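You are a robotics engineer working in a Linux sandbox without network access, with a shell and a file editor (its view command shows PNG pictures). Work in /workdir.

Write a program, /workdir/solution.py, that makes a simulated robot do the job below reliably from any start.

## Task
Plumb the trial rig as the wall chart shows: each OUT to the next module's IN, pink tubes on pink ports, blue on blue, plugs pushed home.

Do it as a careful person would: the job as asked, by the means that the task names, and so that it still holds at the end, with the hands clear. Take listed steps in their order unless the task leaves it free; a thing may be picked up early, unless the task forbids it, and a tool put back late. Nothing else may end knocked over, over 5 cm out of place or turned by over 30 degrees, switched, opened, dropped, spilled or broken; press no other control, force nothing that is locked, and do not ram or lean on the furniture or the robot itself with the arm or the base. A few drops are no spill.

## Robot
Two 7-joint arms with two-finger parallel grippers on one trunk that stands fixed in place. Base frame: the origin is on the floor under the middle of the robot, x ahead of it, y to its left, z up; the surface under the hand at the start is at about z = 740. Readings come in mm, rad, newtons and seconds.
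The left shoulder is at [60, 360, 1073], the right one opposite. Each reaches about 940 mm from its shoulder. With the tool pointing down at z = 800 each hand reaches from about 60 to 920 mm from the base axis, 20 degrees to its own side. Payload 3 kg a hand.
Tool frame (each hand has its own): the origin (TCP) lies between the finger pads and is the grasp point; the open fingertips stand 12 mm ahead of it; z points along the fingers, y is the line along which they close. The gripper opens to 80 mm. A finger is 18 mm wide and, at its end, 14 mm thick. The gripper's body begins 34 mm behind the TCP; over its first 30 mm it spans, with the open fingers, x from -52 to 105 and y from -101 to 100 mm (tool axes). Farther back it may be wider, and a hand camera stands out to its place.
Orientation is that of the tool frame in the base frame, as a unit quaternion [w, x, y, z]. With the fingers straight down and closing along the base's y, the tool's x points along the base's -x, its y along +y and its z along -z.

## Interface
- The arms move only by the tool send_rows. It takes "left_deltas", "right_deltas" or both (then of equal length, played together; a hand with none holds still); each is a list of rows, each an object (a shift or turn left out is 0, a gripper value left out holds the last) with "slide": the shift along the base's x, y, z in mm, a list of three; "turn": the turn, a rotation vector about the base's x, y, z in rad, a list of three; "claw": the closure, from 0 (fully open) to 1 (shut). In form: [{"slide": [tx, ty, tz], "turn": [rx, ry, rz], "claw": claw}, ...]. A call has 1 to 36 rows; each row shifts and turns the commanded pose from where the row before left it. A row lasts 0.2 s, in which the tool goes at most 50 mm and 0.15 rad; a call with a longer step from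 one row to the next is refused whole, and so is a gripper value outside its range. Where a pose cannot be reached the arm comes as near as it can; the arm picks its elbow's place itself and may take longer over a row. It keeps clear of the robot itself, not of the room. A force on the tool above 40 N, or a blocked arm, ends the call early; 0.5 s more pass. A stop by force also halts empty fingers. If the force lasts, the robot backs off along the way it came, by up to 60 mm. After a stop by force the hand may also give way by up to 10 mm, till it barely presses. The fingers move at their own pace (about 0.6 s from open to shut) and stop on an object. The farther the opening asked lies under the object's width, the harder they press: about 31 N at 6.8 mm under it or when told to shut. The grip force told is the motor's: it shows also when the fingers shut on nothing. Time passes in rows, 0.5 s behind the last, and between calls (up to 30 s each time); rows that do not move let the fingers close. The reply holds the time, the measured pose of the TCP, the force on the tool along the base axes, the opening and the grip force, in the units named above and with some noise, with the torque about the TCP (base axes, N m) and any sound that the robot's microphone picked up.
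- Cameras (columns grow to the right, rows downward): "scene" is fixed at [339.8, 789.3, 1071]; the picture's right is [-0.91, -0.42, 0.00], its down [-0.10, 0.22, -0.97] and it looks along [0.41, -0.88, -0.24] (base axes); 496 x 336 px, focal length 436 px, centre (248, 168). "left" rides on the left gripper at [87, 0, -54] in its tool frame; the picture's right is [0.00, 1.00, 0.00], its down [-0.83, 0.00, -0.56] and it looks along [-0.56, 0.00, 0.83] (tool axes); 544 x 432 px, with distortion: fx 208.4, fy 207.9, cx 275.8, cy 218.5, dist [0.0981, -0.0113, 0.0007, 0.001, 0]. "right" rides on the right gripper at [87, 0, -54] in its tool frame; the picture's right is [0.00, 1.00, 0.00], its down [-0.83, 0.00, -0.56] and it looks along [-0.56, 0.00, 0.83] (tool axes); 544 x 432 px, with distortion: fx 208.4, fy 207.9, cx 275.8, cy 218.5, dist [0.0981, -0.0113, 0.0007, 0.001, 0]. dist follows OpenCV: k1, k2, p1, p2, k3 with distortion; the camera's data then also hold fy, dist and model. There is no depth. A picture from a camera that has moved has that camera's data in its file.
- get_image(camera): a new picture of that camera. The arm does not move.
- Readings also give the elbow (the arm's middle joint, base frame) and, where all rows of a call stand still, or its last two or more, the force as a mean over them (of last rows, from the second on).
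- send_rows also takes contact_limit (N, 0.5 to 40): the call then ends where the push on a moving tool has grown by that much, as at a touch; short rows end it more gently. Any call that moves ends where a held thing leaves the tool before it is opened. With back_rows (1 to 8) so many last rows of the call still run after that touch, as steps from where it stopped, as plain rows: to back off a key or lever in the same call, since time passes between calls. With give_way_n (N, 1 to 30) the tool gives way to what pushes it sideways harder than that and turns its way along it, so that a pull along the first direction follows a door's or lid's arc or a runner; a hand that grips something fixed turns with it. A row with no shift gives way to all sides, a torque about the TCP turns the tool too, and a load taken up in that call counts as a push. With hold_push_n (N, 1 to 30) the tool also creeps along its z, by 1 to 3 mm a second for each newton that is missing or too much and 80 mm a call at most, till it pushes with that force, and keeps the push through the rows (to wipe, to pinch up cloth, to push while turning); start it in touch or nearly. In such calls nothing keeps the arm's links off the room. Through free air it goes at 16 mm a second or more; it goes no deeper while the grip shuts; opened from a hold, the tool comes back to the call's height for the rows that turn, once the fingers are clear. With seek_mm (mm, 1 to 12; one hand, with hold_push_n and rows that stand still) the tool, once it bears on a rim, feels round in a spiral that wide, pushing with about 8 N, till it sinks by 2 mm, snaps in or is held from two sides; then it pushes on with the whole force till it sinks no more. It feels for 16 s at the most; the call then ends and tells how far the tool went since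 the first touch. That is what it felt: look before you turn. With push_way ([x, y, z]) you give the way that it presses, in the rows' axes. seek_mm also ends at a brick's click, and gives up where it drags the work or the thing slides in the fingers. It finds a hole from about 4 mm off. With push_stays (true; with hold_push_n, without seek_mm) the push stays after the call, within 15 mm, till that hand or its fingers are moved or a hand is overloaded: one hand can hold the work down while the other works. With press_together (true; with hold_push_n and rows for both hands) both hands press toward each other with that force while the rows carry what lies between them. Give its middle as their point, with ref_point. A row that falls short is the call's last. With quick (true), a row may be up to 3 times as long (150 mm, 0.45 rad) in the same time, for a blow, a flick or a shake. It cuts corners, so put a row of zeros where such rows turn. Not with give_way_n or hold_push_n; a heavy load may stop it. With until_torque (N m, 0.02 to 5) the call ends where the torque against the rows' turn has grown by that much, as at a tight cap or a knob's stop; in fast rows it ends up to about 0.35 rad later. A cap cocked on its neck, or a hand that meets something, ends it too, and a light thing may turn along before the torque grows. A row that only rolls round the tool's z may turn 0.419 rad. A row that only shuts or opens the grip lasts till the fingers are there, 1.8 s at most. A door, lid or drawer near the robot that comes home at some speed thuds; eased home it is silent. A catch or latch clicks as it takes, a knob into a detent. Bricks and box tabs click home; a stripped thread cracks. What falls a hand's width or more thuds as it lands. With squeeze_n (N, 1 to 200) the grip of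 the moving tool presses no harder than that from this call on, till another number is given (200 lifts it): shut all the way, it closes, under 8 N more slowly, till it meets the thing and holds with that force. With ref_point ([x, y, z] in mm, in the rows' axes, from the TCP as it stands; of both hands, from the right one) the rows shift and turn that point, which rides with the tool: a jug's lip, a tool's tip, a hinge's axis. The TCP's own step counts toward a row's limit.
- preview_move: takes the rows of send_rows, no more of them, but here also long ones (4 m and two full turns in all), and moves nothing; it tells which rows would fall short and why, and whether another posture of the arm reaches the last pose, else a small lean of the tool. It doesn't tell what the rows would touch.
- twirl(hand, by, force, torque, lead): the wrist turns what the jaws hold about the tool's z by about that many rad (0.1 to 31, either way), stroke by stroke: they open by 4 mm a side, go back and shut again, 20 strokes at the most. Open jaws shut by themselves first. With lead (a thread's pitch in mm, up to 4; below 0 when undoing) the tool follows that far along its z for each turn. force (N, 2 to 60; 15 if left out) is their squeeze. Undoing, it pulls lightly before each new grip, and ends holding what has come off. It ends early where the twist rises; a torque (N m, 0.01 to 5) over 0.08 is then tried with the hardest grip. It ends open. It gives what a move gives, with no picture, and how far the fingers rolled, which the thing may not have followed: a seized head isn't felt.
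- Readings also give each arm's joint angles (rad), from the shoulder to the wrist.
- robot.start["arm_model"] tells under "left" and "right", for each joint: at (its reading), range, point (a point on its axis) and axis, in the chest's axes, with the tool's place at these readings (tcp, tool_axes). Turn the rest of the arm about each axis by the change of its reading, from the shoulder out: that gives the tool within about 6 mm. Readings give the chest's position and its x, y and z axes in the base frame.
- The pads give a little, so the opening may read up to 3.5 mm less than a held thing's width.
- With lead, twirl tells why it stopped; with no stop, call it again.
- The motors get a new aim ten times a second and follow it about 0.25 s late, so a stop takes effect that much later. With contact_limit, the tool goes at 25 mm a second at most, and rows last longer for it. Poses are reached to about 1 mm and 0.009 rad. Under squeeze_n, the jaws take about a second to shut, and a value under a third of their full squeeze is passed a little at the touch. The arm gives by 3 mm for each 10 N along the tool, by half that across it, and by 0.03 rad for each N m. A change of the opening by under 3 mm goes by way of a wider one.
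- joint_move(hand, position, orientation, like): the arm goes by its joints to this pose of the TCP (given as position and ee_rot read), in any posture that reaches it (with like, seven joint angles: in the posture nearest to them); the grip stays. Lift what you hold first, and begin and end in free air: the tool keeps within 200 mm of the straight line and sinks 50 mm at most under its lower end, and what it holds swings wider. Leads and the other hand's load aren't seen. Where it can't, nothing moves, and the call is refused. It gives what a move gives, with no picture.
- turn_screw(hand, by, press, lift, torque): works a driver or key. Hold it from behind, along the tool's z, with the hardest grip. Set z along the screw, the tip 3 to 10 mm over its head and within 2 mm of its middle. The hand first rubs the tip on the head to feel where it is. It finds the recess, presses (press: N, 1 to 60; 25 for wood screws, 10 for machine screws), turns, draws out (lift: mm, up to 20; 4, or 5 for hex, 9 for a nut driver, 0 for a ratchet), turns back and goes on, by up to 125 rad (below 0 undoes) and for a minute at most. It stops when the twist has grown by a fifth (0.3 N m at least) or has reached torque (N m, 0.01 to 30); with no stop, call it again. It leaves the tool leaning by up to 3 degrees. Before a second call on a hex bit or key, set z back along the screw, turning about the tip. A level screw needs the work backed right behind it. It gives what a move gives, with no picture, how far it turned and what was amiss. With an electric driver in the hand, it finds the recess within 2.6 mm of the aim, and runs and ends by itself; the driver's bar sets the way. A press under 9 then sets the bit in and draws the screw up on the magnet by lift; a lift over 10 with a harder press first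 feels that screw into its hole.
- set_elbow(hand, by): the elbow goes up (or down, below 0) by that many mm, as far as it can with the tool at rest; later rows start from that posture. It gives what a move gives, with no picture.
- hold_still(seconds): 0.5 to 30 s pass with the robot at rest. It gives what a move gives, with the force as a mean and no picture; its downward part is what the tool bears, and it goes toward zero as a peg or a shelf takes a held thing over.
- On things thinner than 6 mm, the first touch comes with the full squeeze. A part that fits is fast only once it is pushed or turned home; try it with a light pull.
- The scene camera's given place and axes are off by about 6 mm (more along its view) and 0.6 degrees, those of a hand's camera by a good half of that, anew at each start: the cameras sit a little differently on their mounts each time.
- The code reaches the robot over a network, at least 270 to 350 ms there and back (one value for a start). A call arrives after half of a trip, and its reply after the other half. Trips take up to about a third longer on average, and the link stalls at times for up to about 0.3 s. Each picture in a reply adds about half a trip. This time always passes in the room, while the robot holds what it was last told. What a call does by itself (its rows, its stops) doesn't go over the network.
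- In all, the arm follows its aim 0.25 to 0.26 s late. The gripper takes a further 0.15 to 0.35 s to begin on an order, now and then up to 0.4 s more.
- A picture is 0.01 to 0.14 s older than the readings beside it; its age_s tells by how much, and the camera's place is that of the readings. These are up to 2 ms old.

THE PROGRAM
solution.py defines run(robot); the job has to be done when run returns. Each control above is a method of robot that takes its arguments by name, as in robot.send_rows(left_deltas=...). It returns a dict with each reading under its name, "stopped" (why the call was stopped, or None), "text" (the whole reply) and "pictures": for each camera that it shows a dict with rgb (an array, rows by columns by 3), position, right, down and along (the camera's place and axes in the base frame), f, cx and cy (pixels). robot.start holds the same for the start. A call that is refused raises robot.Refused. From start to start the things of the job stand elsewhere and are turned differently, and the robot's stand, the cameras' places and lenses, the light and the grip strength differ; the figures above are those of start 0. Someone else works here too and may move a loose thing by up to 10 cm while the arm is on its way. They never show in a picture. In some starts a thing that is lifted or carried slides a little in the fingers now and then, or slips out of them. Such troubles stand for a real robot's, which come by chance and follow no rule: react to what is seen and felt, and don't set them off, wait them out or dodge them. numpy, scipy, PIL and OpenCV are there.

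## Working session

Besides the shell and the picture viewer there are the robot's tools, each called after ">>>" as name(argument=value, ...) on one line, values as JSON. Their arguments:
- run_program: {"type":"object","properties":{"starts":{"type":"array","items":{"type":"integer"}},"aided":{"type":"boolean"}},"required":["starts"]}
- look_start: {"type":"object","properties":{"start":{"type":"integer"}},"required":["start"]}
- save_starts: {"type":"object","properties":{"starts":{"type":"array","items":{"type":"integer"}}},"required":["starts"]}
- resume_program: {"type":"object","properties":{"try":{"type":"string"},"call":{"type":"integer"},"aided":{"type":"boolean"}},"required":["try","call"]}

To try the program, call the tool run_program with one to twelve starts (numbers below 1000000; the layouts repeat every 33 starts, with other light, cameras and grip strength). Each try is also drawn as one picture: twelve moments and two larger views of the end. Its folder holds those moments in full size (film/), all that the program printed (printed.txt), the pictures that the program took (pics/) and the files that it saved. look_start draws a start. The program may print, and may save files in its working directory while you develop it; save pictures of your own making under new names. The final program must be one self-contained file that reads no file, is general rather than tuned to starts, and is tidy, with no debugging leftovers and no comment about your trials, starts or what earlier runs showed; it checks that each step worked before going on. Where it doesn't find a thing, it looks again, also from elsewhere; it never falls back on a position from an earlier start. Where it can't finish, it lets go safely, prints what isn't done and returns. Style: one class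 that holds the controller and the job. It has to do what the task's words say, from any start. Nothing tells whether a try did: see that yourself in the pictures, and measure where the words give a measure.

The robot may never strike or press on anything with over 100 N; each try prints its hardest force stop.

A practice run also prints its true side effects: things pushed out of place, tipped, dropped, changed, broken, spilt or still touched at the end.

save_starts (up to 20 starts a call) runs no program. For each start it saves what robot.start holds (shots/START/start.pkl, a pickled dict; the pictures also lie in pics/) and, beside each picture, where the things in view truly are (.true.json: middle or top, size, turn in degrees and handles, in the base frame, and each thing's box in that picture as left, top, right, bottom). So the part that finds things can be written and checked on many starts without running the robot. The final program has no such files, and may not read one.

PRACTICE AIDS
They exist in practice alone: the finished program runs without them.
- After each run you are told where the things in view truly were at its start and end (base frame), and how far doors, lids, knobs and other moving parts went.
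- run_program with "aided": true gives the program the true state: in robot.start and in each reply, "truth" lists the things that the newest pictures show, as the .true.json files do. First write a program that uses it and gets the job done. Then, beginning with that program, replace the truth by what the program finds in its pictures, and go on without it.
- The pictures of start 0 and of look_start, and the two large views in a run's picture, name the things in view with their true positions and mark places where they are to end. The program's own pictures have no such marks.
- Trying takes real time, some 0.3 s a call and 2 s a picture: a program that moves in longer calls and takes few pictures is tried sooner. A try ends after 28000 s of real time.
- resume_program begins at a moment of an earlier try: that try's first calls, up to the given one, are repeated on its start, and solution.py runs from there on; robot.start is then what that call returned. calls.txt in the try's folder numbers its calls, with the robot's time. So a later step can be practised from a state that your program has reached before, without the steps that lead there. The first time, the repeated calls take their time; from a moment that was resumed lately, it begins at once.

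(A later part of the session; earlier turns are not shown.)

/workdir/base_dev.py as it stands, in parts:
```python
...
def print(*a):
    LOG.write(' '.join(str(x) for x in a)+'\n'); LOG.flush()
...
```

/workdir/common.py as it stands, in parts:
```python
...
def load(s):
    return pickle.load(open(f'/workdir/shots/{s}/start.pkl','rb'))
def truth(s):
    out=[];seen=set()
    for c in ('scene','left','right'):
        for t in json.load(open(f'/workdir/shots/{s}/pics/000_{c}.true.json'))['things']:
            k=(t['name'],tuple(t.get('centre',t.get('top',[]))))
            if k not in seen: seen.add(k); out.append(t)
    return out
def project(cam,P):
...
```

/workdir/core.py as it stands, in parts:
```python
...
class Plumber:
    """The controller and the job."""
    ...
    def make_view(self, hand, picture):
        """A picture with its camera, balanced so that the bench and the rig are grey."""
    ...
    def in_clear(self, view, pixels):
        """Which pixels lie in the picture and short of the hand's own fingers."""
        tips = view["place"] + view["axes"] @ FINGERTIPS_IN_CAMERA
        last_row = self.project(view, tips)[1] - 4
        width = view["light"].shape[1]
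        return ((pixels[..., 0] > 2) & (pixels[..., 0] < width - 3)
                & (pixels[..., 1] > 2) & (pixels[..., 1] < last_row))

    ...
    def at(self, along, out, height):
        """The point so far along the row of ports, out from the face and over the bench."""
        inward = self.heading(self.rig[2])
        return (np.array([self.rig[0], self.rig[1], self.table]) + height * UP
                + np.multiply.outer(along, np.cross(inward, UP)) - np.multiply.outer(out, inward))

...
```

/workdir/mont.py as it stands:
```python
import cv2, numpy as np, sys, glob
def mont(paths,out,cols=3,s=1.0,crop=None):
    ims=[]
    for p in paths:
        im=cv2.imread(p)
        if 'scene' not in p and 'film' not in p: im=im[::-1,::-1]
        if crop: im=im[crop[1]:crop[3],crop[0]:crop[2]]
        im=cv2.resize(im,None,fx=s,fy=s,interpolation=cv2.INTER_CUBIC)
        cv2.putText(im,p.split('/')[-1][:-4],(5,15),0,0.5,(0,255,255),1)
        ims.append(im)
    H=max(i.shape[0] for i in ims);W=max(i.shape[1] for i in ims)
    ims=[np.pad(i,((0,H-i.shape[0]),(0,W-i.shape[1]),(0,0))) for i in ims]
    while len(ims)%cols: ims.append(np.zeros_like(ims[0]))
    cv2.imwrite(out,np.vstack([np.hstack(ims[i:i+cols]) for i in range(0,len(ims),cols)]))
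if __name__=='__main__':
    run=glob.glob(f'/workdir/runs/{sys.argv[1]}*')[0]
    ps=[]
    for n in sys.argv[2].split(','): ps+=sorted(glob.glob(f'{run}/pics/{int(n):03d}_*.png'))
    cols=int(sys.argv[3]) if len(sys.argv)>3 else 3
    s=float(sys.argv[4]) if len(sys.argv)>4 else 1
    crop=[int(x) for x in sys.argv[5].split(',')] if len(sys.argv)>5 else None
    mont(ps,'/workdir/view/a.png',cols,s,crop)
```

```bash
cd /workdir && cat runs/008_start0/log.txt | cut -c1-200; ls runs/008_start0/pics | grep png | tr '\n' ' '
```

```text
  #1 t2 l [691.7, 160.6, 984.0] F[-1.2, 0.5, -0.6] g79.6 r [691.1, -161.0, 985.4] F[0.1, -0.1, 0.3] g80.0
  #2 img left
  #3 img right
  #4 t12 l [703.8, 86.6, 890.1] F[0.8, -0.1, -0.3] g79.6 r [694.0, -114.6, 889.8] F[0.2, -1.0, -0.8] g80.0
  #5 img left
  #6 img right
  #7 t17 l [710.9, 264.2, 889.9] F[0.5, 0.0, 0.7] g79.6 r [686.4, -293.3, 888.9] F[-0.1, 1.4, -0.3] g80.0
  #8 img left
  #9 img right
  #10 t21 l [707.3, 145.5, 854.0] F[-0.1, 0.3, -0.6] g79.6 r [692.2, -174.1, 855.4] F[-1.5, -0.5, -0.6] g80.0
  #11 img left
  #12 img right
  #13 t24 l [756.6, 143.6, 907.5] F[-0.9, 0.2, -0.1] g79.6 r [741.8, -176.1, 907.7] F[0.3, 0.2, -0.4] g80.0
  #14 img left
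  #15 img right
rig [794.3 262.6] -2.67 740.65 0.07 [(array([ 1.6, -1.3,  6.5]), array([-0.2,  0.2,  0.1])), (array([1.7, 1.2, 0.6]), array([ 0.3,  0.2, -0.4]))]
  #16 t32 l [448.5, 159.4, 957.0] F[-0.3, 0.5, 0.0] g79.6 r [433.6, -159.1, 957.1] F[0.2, -0.4, -0.1] g80.0
  #17 img left
  #18 img right
  #19 t35 l [669.6, 150.2, 958.0] F[0.5, -0.2, -0.5] g79.6 r [656.8, -170.3, 957.1] F[-0.1, 0.1, -0.2] g80.0
  #20 img left
  #21 img right
tubes 8 2
   err [ 0.1 -0.7  0.8] -0.78 0.92
   err [ 0.9  0.1 -0.2] -0.38 0.91
   err [ 0.1 -0.6  0.8] -0.6 0.95
   err [ 0.2 -0.1  0.8] 1.24 0.96
   err [ 0.1 -0.3  0.8] -0.38 0.93
   err [-0.1  0.3  0.8] -0.44 0.92
   err [-0.1  0.4  0.8] 1.61 0.94
   err [ 1.5 -2.2 -3.2] -0.45 0.95
   err [ 0.9 -0.   0.8] 0.86 0.89
   err [0.8 0.2 0.8] 0.24 0.9
  #22 t45 l [565.8, 195.8, 813.6] F[0.2, -0.3, -0.6] g15.9 r [481.1, -430.1, 1000.6] F[-0.4, 0.6, 0.1] g16.5
  #23 img left
  #24 t48 l [566.5, 195.8, 760.4] F[0.1, -0.2, 0.5] g15.9
  #25 t50 l [566.1, 196.9, 756.1] F[0.3, 0.3, 0.6] g15.9 stopped in row 6 (left hand): the force on the tool changed by as much as was asked; the c
  #26 t51 l [566.2, 197.0, 756.1] F[-0.4, -0.1, 0.0] g3.0
gap 3.0
  #27 img left
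  #28 t55 l [535.4, 197.0, 886.0] F[0.3, 1.0, -0.6] g3.0
  #29 img left
  #30 t61 l [401.0, 278.3, 755.2] F[1.0, -0.3, 2.0] g3.0
  #31 img left
  #32 t63 l [400.9, 278.4, 754.0] F[-0.4, -0.7, 0.5] g16.3
  #33 t65 l [401.5, 280.5, 905.1] F[-0.3, 0.4, -0.1] g16.3
  #34 t69 l [450.4, 159.0, 957.8] F[-0.1, 0.3, 0.5] g80.0 r [435.4, -159.5, 955.7] F[-0.1, 0.0, 1.0] g80.0
  #35 img left
  #36 img right
  #37 t72 l [669.8, 149.0, 957.4] F[-0.6, 0.8, 0.0] g80.0 r [655.2, -169.7, 955.9] F[-0.7, -0.8, 0.1] g80.0
  #38 img left
  #39 img right
tubes 8 2
  #40 t82 l [512.8, 117.6, 812.6] F[-0.2, 0.2, 0.9] g15.4 r [480.5, -430.1, 1000.3] F[0.4, 0.4, -0.2] g15.4
  #41 img left
  #42 t86 l [513.0, 118.8, 760.1] F[-0.1, -0.3, 0.5] g15.4
  #43 t88 l [512.3, 118.3, 752.4] F[0.1, -0.1, -0.1] g15.4 stopped in row 8 (left hand): the force on the tool changed by as much as was asked; the c
  #44 t90 l [512.3, 118.4, 752.4] F[0.8, -0.8, 0.5] g3.0
gap 3.0
  #45 img left
  #46 t93 l [482.4, 118.5, 882.9] F[0.1, 0.5, -0.8] g3.1
  #47 img left
  #48 t99 l [400.1, 200.5, 754.5] F[-0.2, -0.2, -0.2] g2.6
  #49 img left
  #50 t101 l [400.0, 200.6, 754.5] F[0.6, 0.0, -0.6] g15.7
  #51 t104 l [401.5, 200.0, 904.8] F[-1.0, 0.2, -0.4] g15.7
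  #52 t106 l [451.1, 157.7, 958.3] F[0.1, -0.1, 1.1] g80.0 r [435.0, -159.7, 957.3] F[0.5, 0.1, 0.4] g79.7
  #53 img left
  #54 img right
  #55 t110 l [670.9, 150.6, 958.5] F[0.0, -0.2, 0.1] g80.0 r [653.8, -169.4, 956.5] F[0.1, -0.1, -1.0] g79.7
  #56 img left
  #57 img right
tubes 8 4
  #58 t122 l [577.2, 221.1, 813.0] F[-0.1, 1.0, -0.4] g15.8 r [479.6, -429.4, 999.2] F[-0.5, 0.0, -0.1] g15.3
  #59 img left
  #60 t124 l [577.3, 221.7, 760.2] F[-0.3, -0.7, 0.1] g15.8
  #61 t127 l [578.0, 221.2, 752.3] F[-0.1, -0.9, -0.4] g15.8 stopped in row 8 (left hand): the force on the tool changed by as much as was asked; the c
  #62 t128 l [577.8, 221.2, 752.7] F[-0.1, -0.6, 0.3] g2.7
gap 2.7
  #63 img left
  #64 t132 l [546.4, 221.7, 883.2] F[0.0, -0.6, -0.7] g2.7
  #65 img left
  #66 t138 l [399.4, 120.1, 754.9] F[0.0, 0.5, 0.0] g2.6
  #67 img left
  #68 t141 l [399.4, 120.1, 755.0] F[0.3, 0.3, 0.3] g15.9
  #69 t143 l [399.2, 120.4, 903.7] F[-0.6, 0.8, -0.2] g15.9
  #70 t147 l [449.3, 159.3, 957.0] F[0.4, 0.1, -0.4] g79.3 r [434.4, -159.2, 956.4] F[0.1, -0.4, -0.1] g79.9
  #71 img left
  #72 img right
  #73 t151 l [668.5, 149.7, 956.6] F[-0.9, 0.2, -0.7] g79.3 r [654.0, -169.3, 956.3] F[0.6, -0.2, 0.2] g79.9
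  #74 img left
  #75 img right
tubes 8 3
000_left.png 000_right.png 000_scene.png 002_left.png 003_right.png 006_left.png 007_right.png 009_left.png 010_right.png 013_left.png 014_right.png 017_left.png 018_right.png 021_left.png 022_right.png 024_left.png 025_right.png 028_left.png 033_left.png 035_left.png 036_scene.png 038_left.png 044_left.png 045_right.png 047_left.png 048_right.png 051_left.png 056_left.png 059_left.png 060_scene.png 062_left.png 068_left.png 069_right.png 071_left.png 072_right.png 075_left.png 080_left.png 082_left.png 083_scene.png 085_left.png 090_left.png 091_right.png 094_left.png 095_right.png 
```

View /workdir/runs/008_start0/film.png

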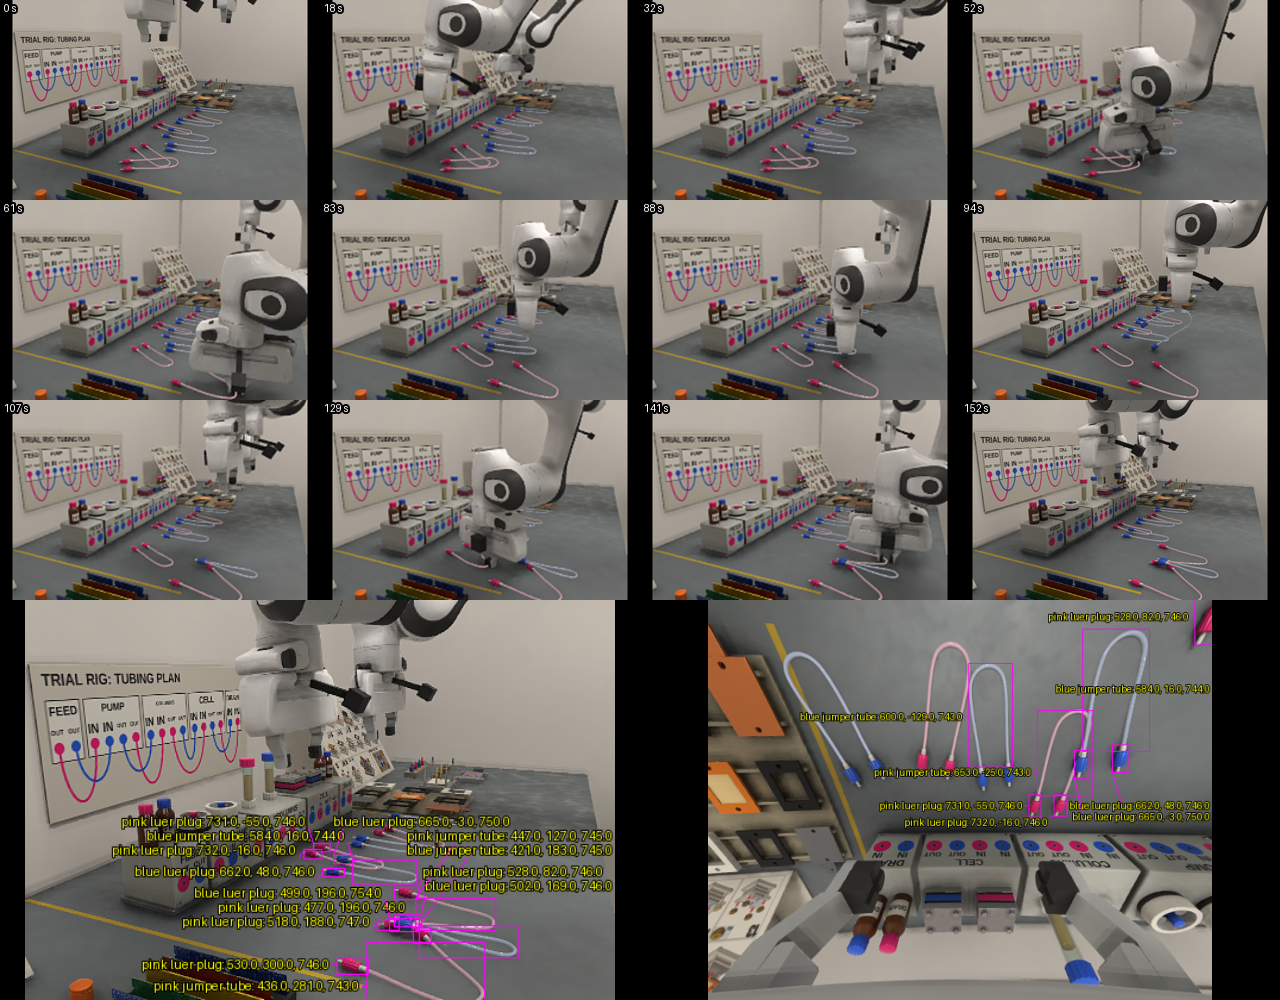

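```bash
cd /workdir && python3 mont.py 008 28,33,35,36,38,56,59,60,62,80,82,85 4 0.62
```

```text
(no output)
```

View /workdir/view/a.png

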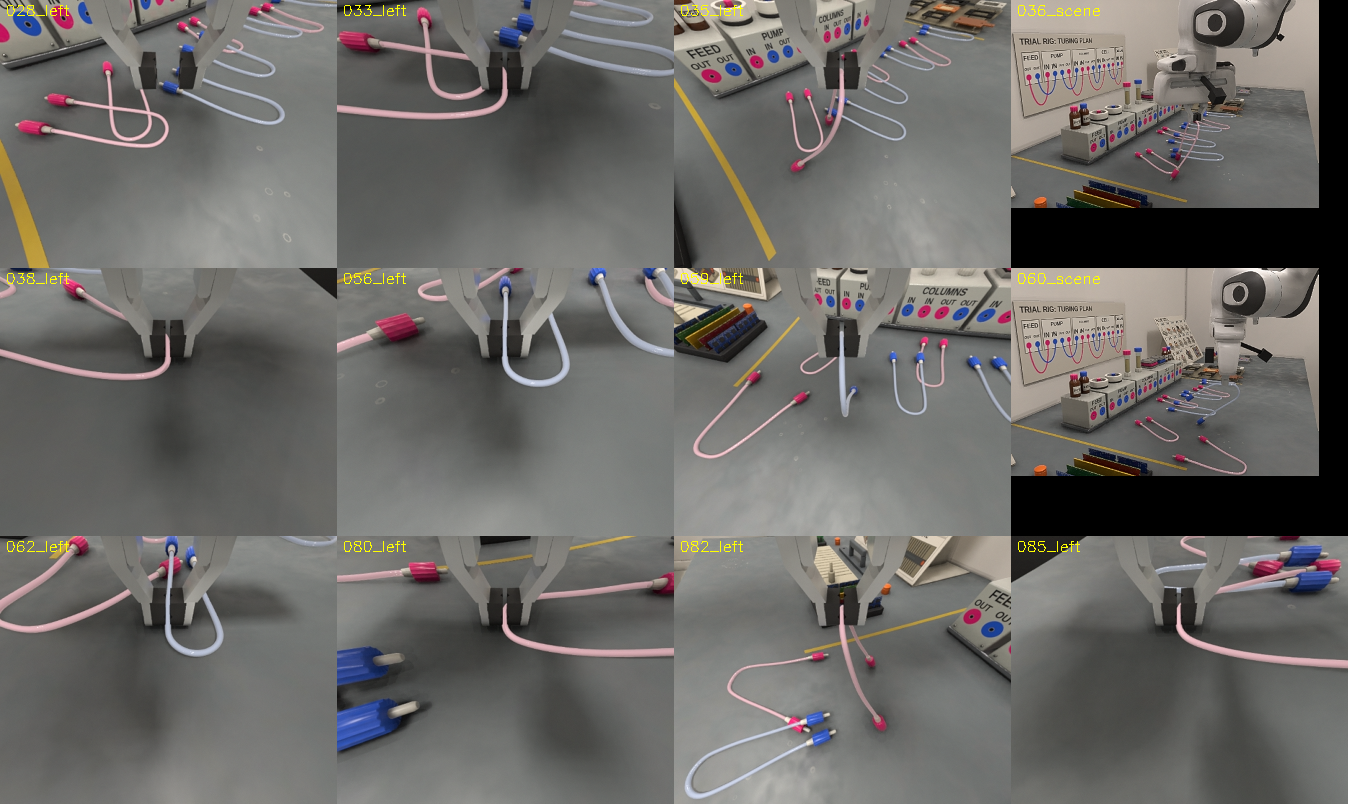

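```bash
cd /workdir && cat > t4.py <<'E'
import pickle,numpy as np,cv2,core
from common import *
rigs=pickle.load(open('rigs.pkl','rb'))
print(type(rigs), list(rigs.items())[0] if isinstance(rigs,dict) else rigs[0])
E
python3 t4.py; python3 mont.py 008 21,22 2 0.7; cat t3.py
```

```text
<class 'dict'> (0, (array([ 7.92309651e+02,  2.59579308e+02, -4.80282120e-02]), np.float64(740.7555149410389), {'left': array([-4.10552003e-01, -7.02335288e-01,  5.29236981e+00,  1.69834429e-03,
        2.03647954e-03,  1.99682975e-03]), 'right': array([ 0.41026078, -1.95779361, -1.12466768,  0.00387496,  0.00198392,
       -0.00503392])}))
from common import *
import core,time,dbg,sys
np.set_printoptions(precision=1,suppress=True,linewidth=200)
class Fake: pass
try: cache=pickle.load(open('rigs.pkl','rb'))
except: cache={}
ims=[]
for s in map(int,sys.argv[1].split(',')) if len(sys.argv)>1 else range(33):
    r=Fake();r.start=load(s);p=core.Plumber(r)
    V=[p.make_view(h,r.start['pictures'][h]) for h in core.HANDS]
    if s not in cache: p.search_rig(V);p.fit_rig(V);cache[s]=(p.rig,p.table,p.mount)
    p.rig,p.table,p.mount=cache[s]
    t=time.time();ch=p.bench_map(V);t1=time.time();tubes,lone=p.find_tubes(ch)
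    T=[t for t in truth(s) if 'plug' in t['name']];P=[q for t in tubes for q in t['plugs']]+lone
    E=[]
    for t in T:
        q=min(P,key=lambda q:np.linalg.norm(q['centre']-t['centre']));E.append([np.linalg.norm(q['centre'][:2]-t['centre'][:2]),abs(p.wrap(q['yaw']-np.radians(t['yaw']+90)))*57.3])
    print(s,len(tubes),len(lone),np.max(E,0),[5*(len(t['path'])-1) for t in tubes],round(min(t['merit'] for t in tubes),2),round(min(q['match'] for q in P),2),round(time.time()-t1,1))
    if len(sys.argv)>1: ims.append(dbg.draw(p,ch,tubes,lone)[30:530,90:990])
pickle.dump(cache,open('rigs.pkl','wb'))
if ims:
    if len(ims)%2: ims.append(0*ims[0])
    cv2.imwrite('view/a.png',np.vstack([np.hstack(ims[i:i+2]) for i in range(0,len(ims),2)]))
```

View /workdir/view/a.png

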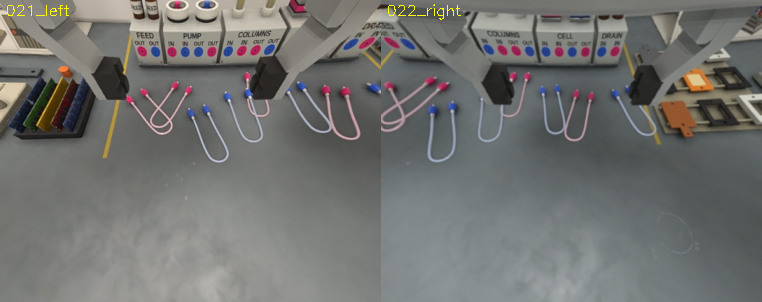

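```bash
cd /workdir && cat > t4.py <<'E'
import pickle,numpy as np,cv2,core
from common import *
class Fake: pass
rigs=pickle.load(open('rigs.pkl','rb'))
ims=[]
for s in range(33):
    r=Fake();r.start=load(s);p=core.Plumber(r);p.rig,p.table,p.mount=rigs[s]
    A,O=np.meshgrid(np.arange(-170,730,2.4),np.arange(-40,400,2.4))
    P=p.at(A,O,3.0)
    im=np.zeros(A.shape+(3,),np.uint8);best=np.full(A.shape,1e9)
    for h in core.HANDS:
        pc=r.start['pictures'][h];v=p.make_view(h,pc);px=p.project(v,P);d=np.linalg.norm(P-v['place'],axis=-1)
        ok=p.in_clear(v,px)&(d<best);best[ok]=d[ok]
        im[ok]=cv2.remap(np.ascontiguousarray(pc['rgb'][:,:,::-1]),px[...,0].astype('f4'),px[...,1].astype('f4'),1)[ok]
    for a in (0,557): cv2.line(im,(int((a+170)/2.4),0),(int((a+170)/2.4),25),(0,255,0))
    cv2.putText(im,'%d %d %d %d'%(s,p.rig[0],p.rig[1],p.rig[2]*57.3),(2,178),0,.45,(0,255,255))
    ims.append(im)
ims+=[0*ims[0]]*3
cv2.imwrite('view/a.png',np.vstack([np.hstack(ims[i:i+4]) for i in range(0,36,4)]))
E
python3 t4.py
```

```text
Traceback (most recent call last):
  File "/workdir/t4.py", line 7, in <module>
    r=Fake();r.start=load(s);p=core.Plumber(r);p.rig,p.table,p.mount=rigs[s]
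                                                                     ~~~~^^^
KeyError: 1
```

View /workdir/view/a.png

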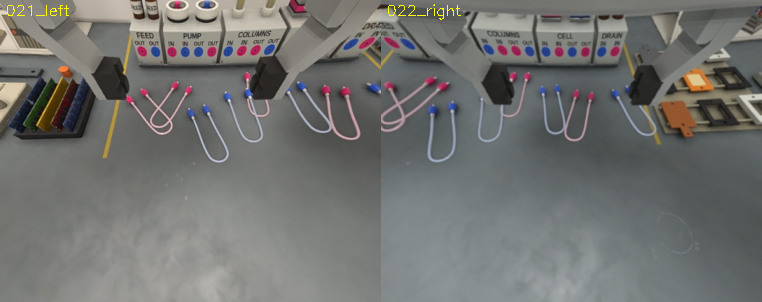

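```bash
cd /workdir && time python3 t3.py | cut -c1-110 && python3 t4.py
```

```text
0 8 0 [5.5 2.6] [255, 255, 255, 255, 255, 255, 255, 250] 0.7 0.87 4.8
1 8 0 [3.  4.6] [255, 255, 255, 255, 255, 250, 255, 260] 0.7 0.72 6.1
2 8 0 [1.8 1.7] [255, 255, 255, 260, 255, 255, 255, 255] 0.77 0.81 5.7
3 8 0 [2.1 2.5] [255, 255, 250, 255, 255, 255, 255, 255] 0.78 0.82 5.1
4 8 0 [5.2 4. ] [255, 255, 255, 255, 255, 255, 255, 255] 0.62 0.79 6.2
5 8 0 [2.4 2.2] [255, 255, 255, 255, 250, 255, 255, 255] 0.85 0.67 5.4
6 8 0 [2.3 1.5] [255, 255, 255, 255, 255, 255, 255, 255] 0.88 0.78 5.4
7 8 0 [5.3 3.3] [255, 255, 255, 255, 255, 255, 255, 255] 0.73 0.83 5.2
8 8 0 [1.8 2.2] [255, 255, 255, 255, 250, 255, 250, 255] 0.69 0.81 4.7
9 8 0 [2.1 2.5] [255, 255, 255, 255, 255, 255, 255, 250] 0.86 0.86 4.7
10 8 0 [3.6 7.2] [255, 260, 255, 255, 255, 255, 255, 260] 0.73 0.63 5.2
11 8 0 [2.8 3.6] [255, 255, 255, 255, 255, 255, 260, 255] 0.72 0.8 6.9
12 8 0 [5.9 2.8] [250, 255, 255, 255, 245, 250, 250, 245] 0.77 0.82 4.6
13 8 2 [1.7 2.9] [255, 255, 255, 255, 250, 250, 255, 255] 0.7 0.76 6.0
14 8 0 [6.6 4.4] [245, 255, 250, 260, 255, 250, 255, 255] 0.83 0.69 4.7
15 7 3 [1.9 2.1] [255, 255, 255, 255, 255, 255, 255] 0.68 0.8 5.0
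16 8 0 [2.7 2.5] [250, 255, 255, 255, 255, 255, 255, 255] 0.84 0.84 5.2
17 8 0 [3.4 2.7] [255, 255, 255, 255, 255, 255, 255, 250] 0.76 0.81 4.2
18 7 1 [9.  9.9] [255, 255, 255, 255, 255, 255, 255] 0.82 0.68 4.4
19 8 0 [4.3 1.9] [255, 255, 255, 255, 255, 255, 255, 250] 0.78 0.85 5.3
20 8 0 [4.7 3.6] [255, 255, 255, 255, 255, 255, 250, 255] 0.91 0.85 4.6
21 8 0 [3.4 2.7] [255, 255, 255, 255, 250, 255, 255, 255] 0.58 0.74 4.5
22 8 0 [4. 5.] [255, 255, 255, 255, 255, 255, 255, 255] 0.75 0.74 5.0
23 8 0 [2.  3.7] [255, 255, 255, 255, 255, 255, 255, 255] 0.88 0.82 4.5
24 8 0 [5.5 4.7] [255, 255, 255, 255, 255, 255, 255, 255] 0.76 0.79 4.4
25 8 0 [2.3 3. ] [255, 255, 255, 255, 255, 255, 255, 255] 0.84 0.76 4.6
26 8 0 [3.6 2.3] [255, 255, 255, 255, 255, 255, 255, 255] 0.75 0.82 4.7
27 8 0 [5.3 3.7] [255, 255, 255, 250, 255, 255, 250, 255] 0.71 0.84 4.6
28 7 3 [3.  4.1] [255, 255, 255, 255, 260, 255, 260] 0.52 0.7 4.7
29 8 0 [2.9 2.5] [255, 255, 255, 255, 255, 255, 255, 255] 0.72 0.86 4.5
30 8 0 [2.8 2.3] [255, 255, 255, 255, 250, 255, 250, 255] 0.84 0.84 4.5
31 8 0 [4.  3.7] [255, 260, 260, 255, 260, 255, 255, 260] 0.8 0.76 4.3
32 8 0 [8.9 3.9] [255, 255, 255, 255, 255, 250, 260, 255] 0.81 0.79 4.6
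real	6m53.001s
user	6m2.076s
sys	0m2.931s
```

View /workdir/view/a.png

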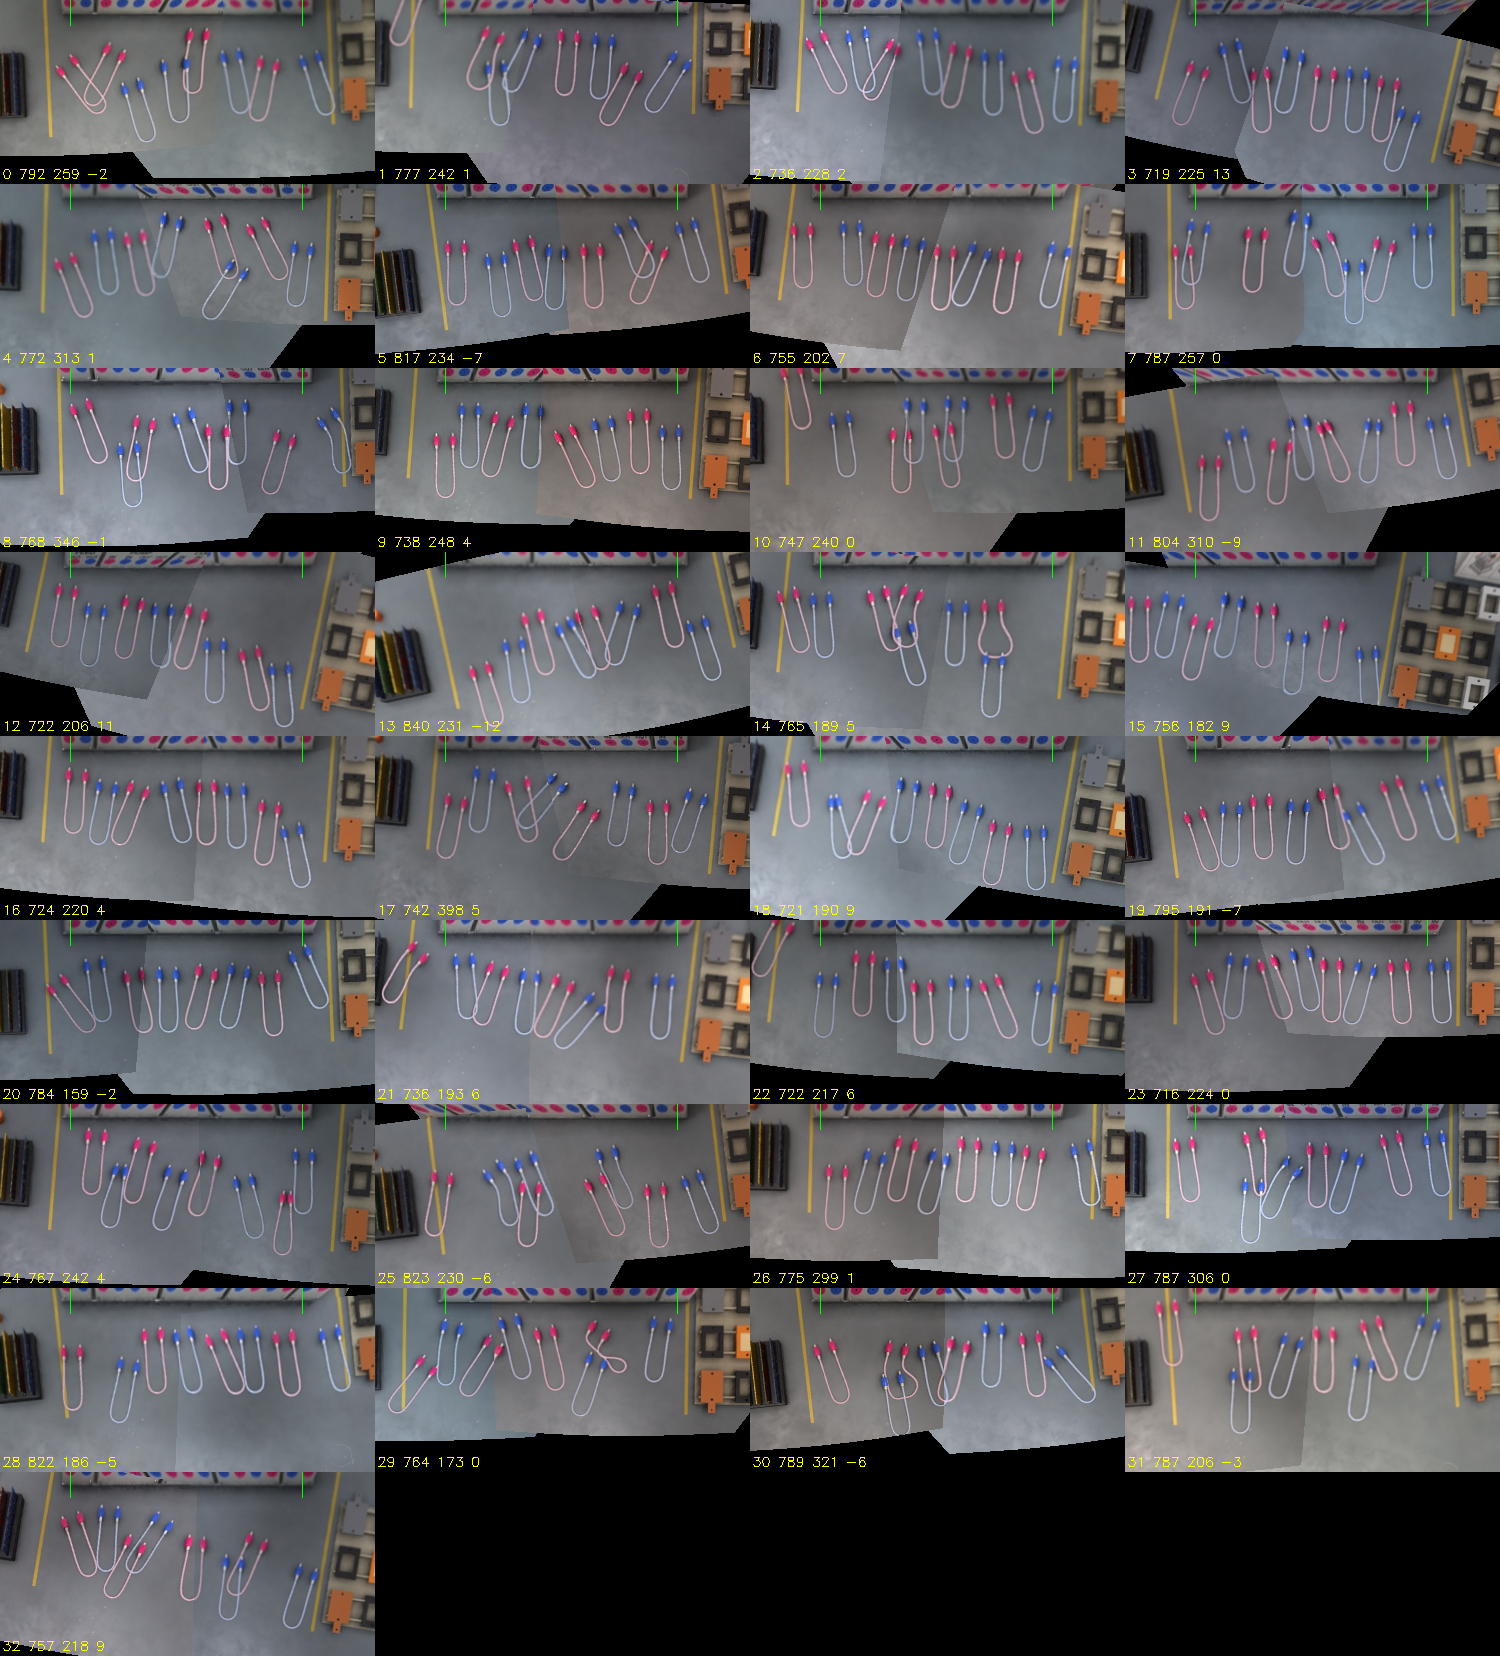

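```bash
cd /workdir && python3 - <<'E'
from common import *
import collections
names=collections.Counter()
for s in range(33):
    for t in truth(s): names[t['name']]+=1
print(names)
ims=[]
for s in (8,28,21,25):
    im=cv2.imread(f'shots/{s}/pics/000_left.png')[::-1,::-1][60:380,:400]; ims.append(cv2.resize(im,None,fx=1.1,fy=1.1))
ims2=[cv2.resize(cv2.imread(f'shots/{s}/pics/000_scene.png'),(440,298)) for s in (8,28,21,25)]
cv2.imwrite('view/a.png',np.vstack([np.hstack(ims),np.hstack(ims2)]))
E
```

```text
Counter({'pink luer plug': 198, 'blue luer plug': 132, 'pink jumper tube': 99, 'blue jumper tube': 99})
```

View /workdir/view/a.png

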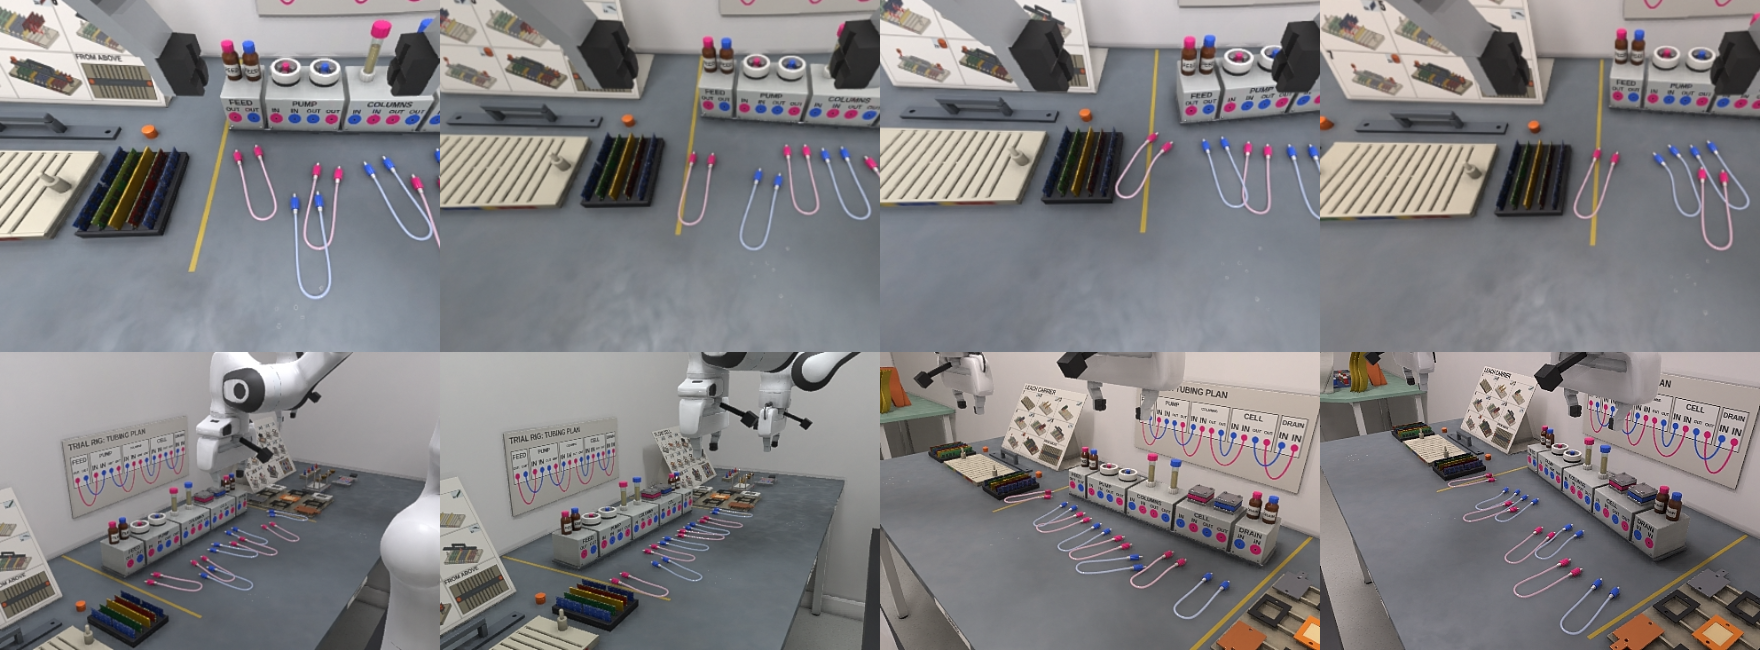

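```bash
cd /workdir && cat > devload.py <<'E'
import pickle,glob,cv2,numpy as np,core
np.set_printoptions(precision=1,suppress=True,linewidth=200)
def load(run,ns):
    d=glob.glob(f'/workdir/runs/{run}*')[0]
    out=[]
    for n in ns:
        cam,c,st,tr=pickle.load(open(f'{d}/v{n:03d}.pkl','rb'))
        c['rgb']=cv2.imread(f'{d}/v{n:03d}.png')[:,:,::-1].copy();out.append((cam,c,st,tr))
    p=core.Plumber.__new__(core.Plumber);st=out[-1][2]
    p.rig,p.table,p.mount,p.camera_bias,p.reading,p.port_colours=st['rig'],st['table'],st['mount'],st['bias'],st['reading'],st['colours']
    p.__dict__.update(st.get('more',{}))
    V=[dict(p.make_view(cam,c),rgb=c['rgb'],truth=tr,reading=st['reading']) for cam,c,st,tr in out]
    return p,V
E
python3 - <<'E'
from devload import *
p,V=load('008',[17,20,8,14,35])
ims=[]
for v in (V[0],V[1],V[2]):
  row=[]
  for h in (0,20,30,40,50):
    X,Y=np.meshgrid(np.arange(780,540,-.8),np.arange(580,380,-.8),indexing='ij')
    px=p.project(v,np.stack([X,Y,np.full_like(X,740+h)],-1)).astype('f4')
    im=cv2.remap(np.ascontiguousarray(v['rgb'][:,:,::-1]),px[...,0],px[...,1],1)
    im=np.clip(im*1.6,0,255).astype('u1')
    im[::25,:]=im[::25,:]//2+100; im[:,::25]=im[:,::25]//2+100
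    row.append(im)
  ims.append(np.hstack(row))
cv2.imwrite('view/a.png',np.vstack(ims))
E
```

```text
(no output)
```

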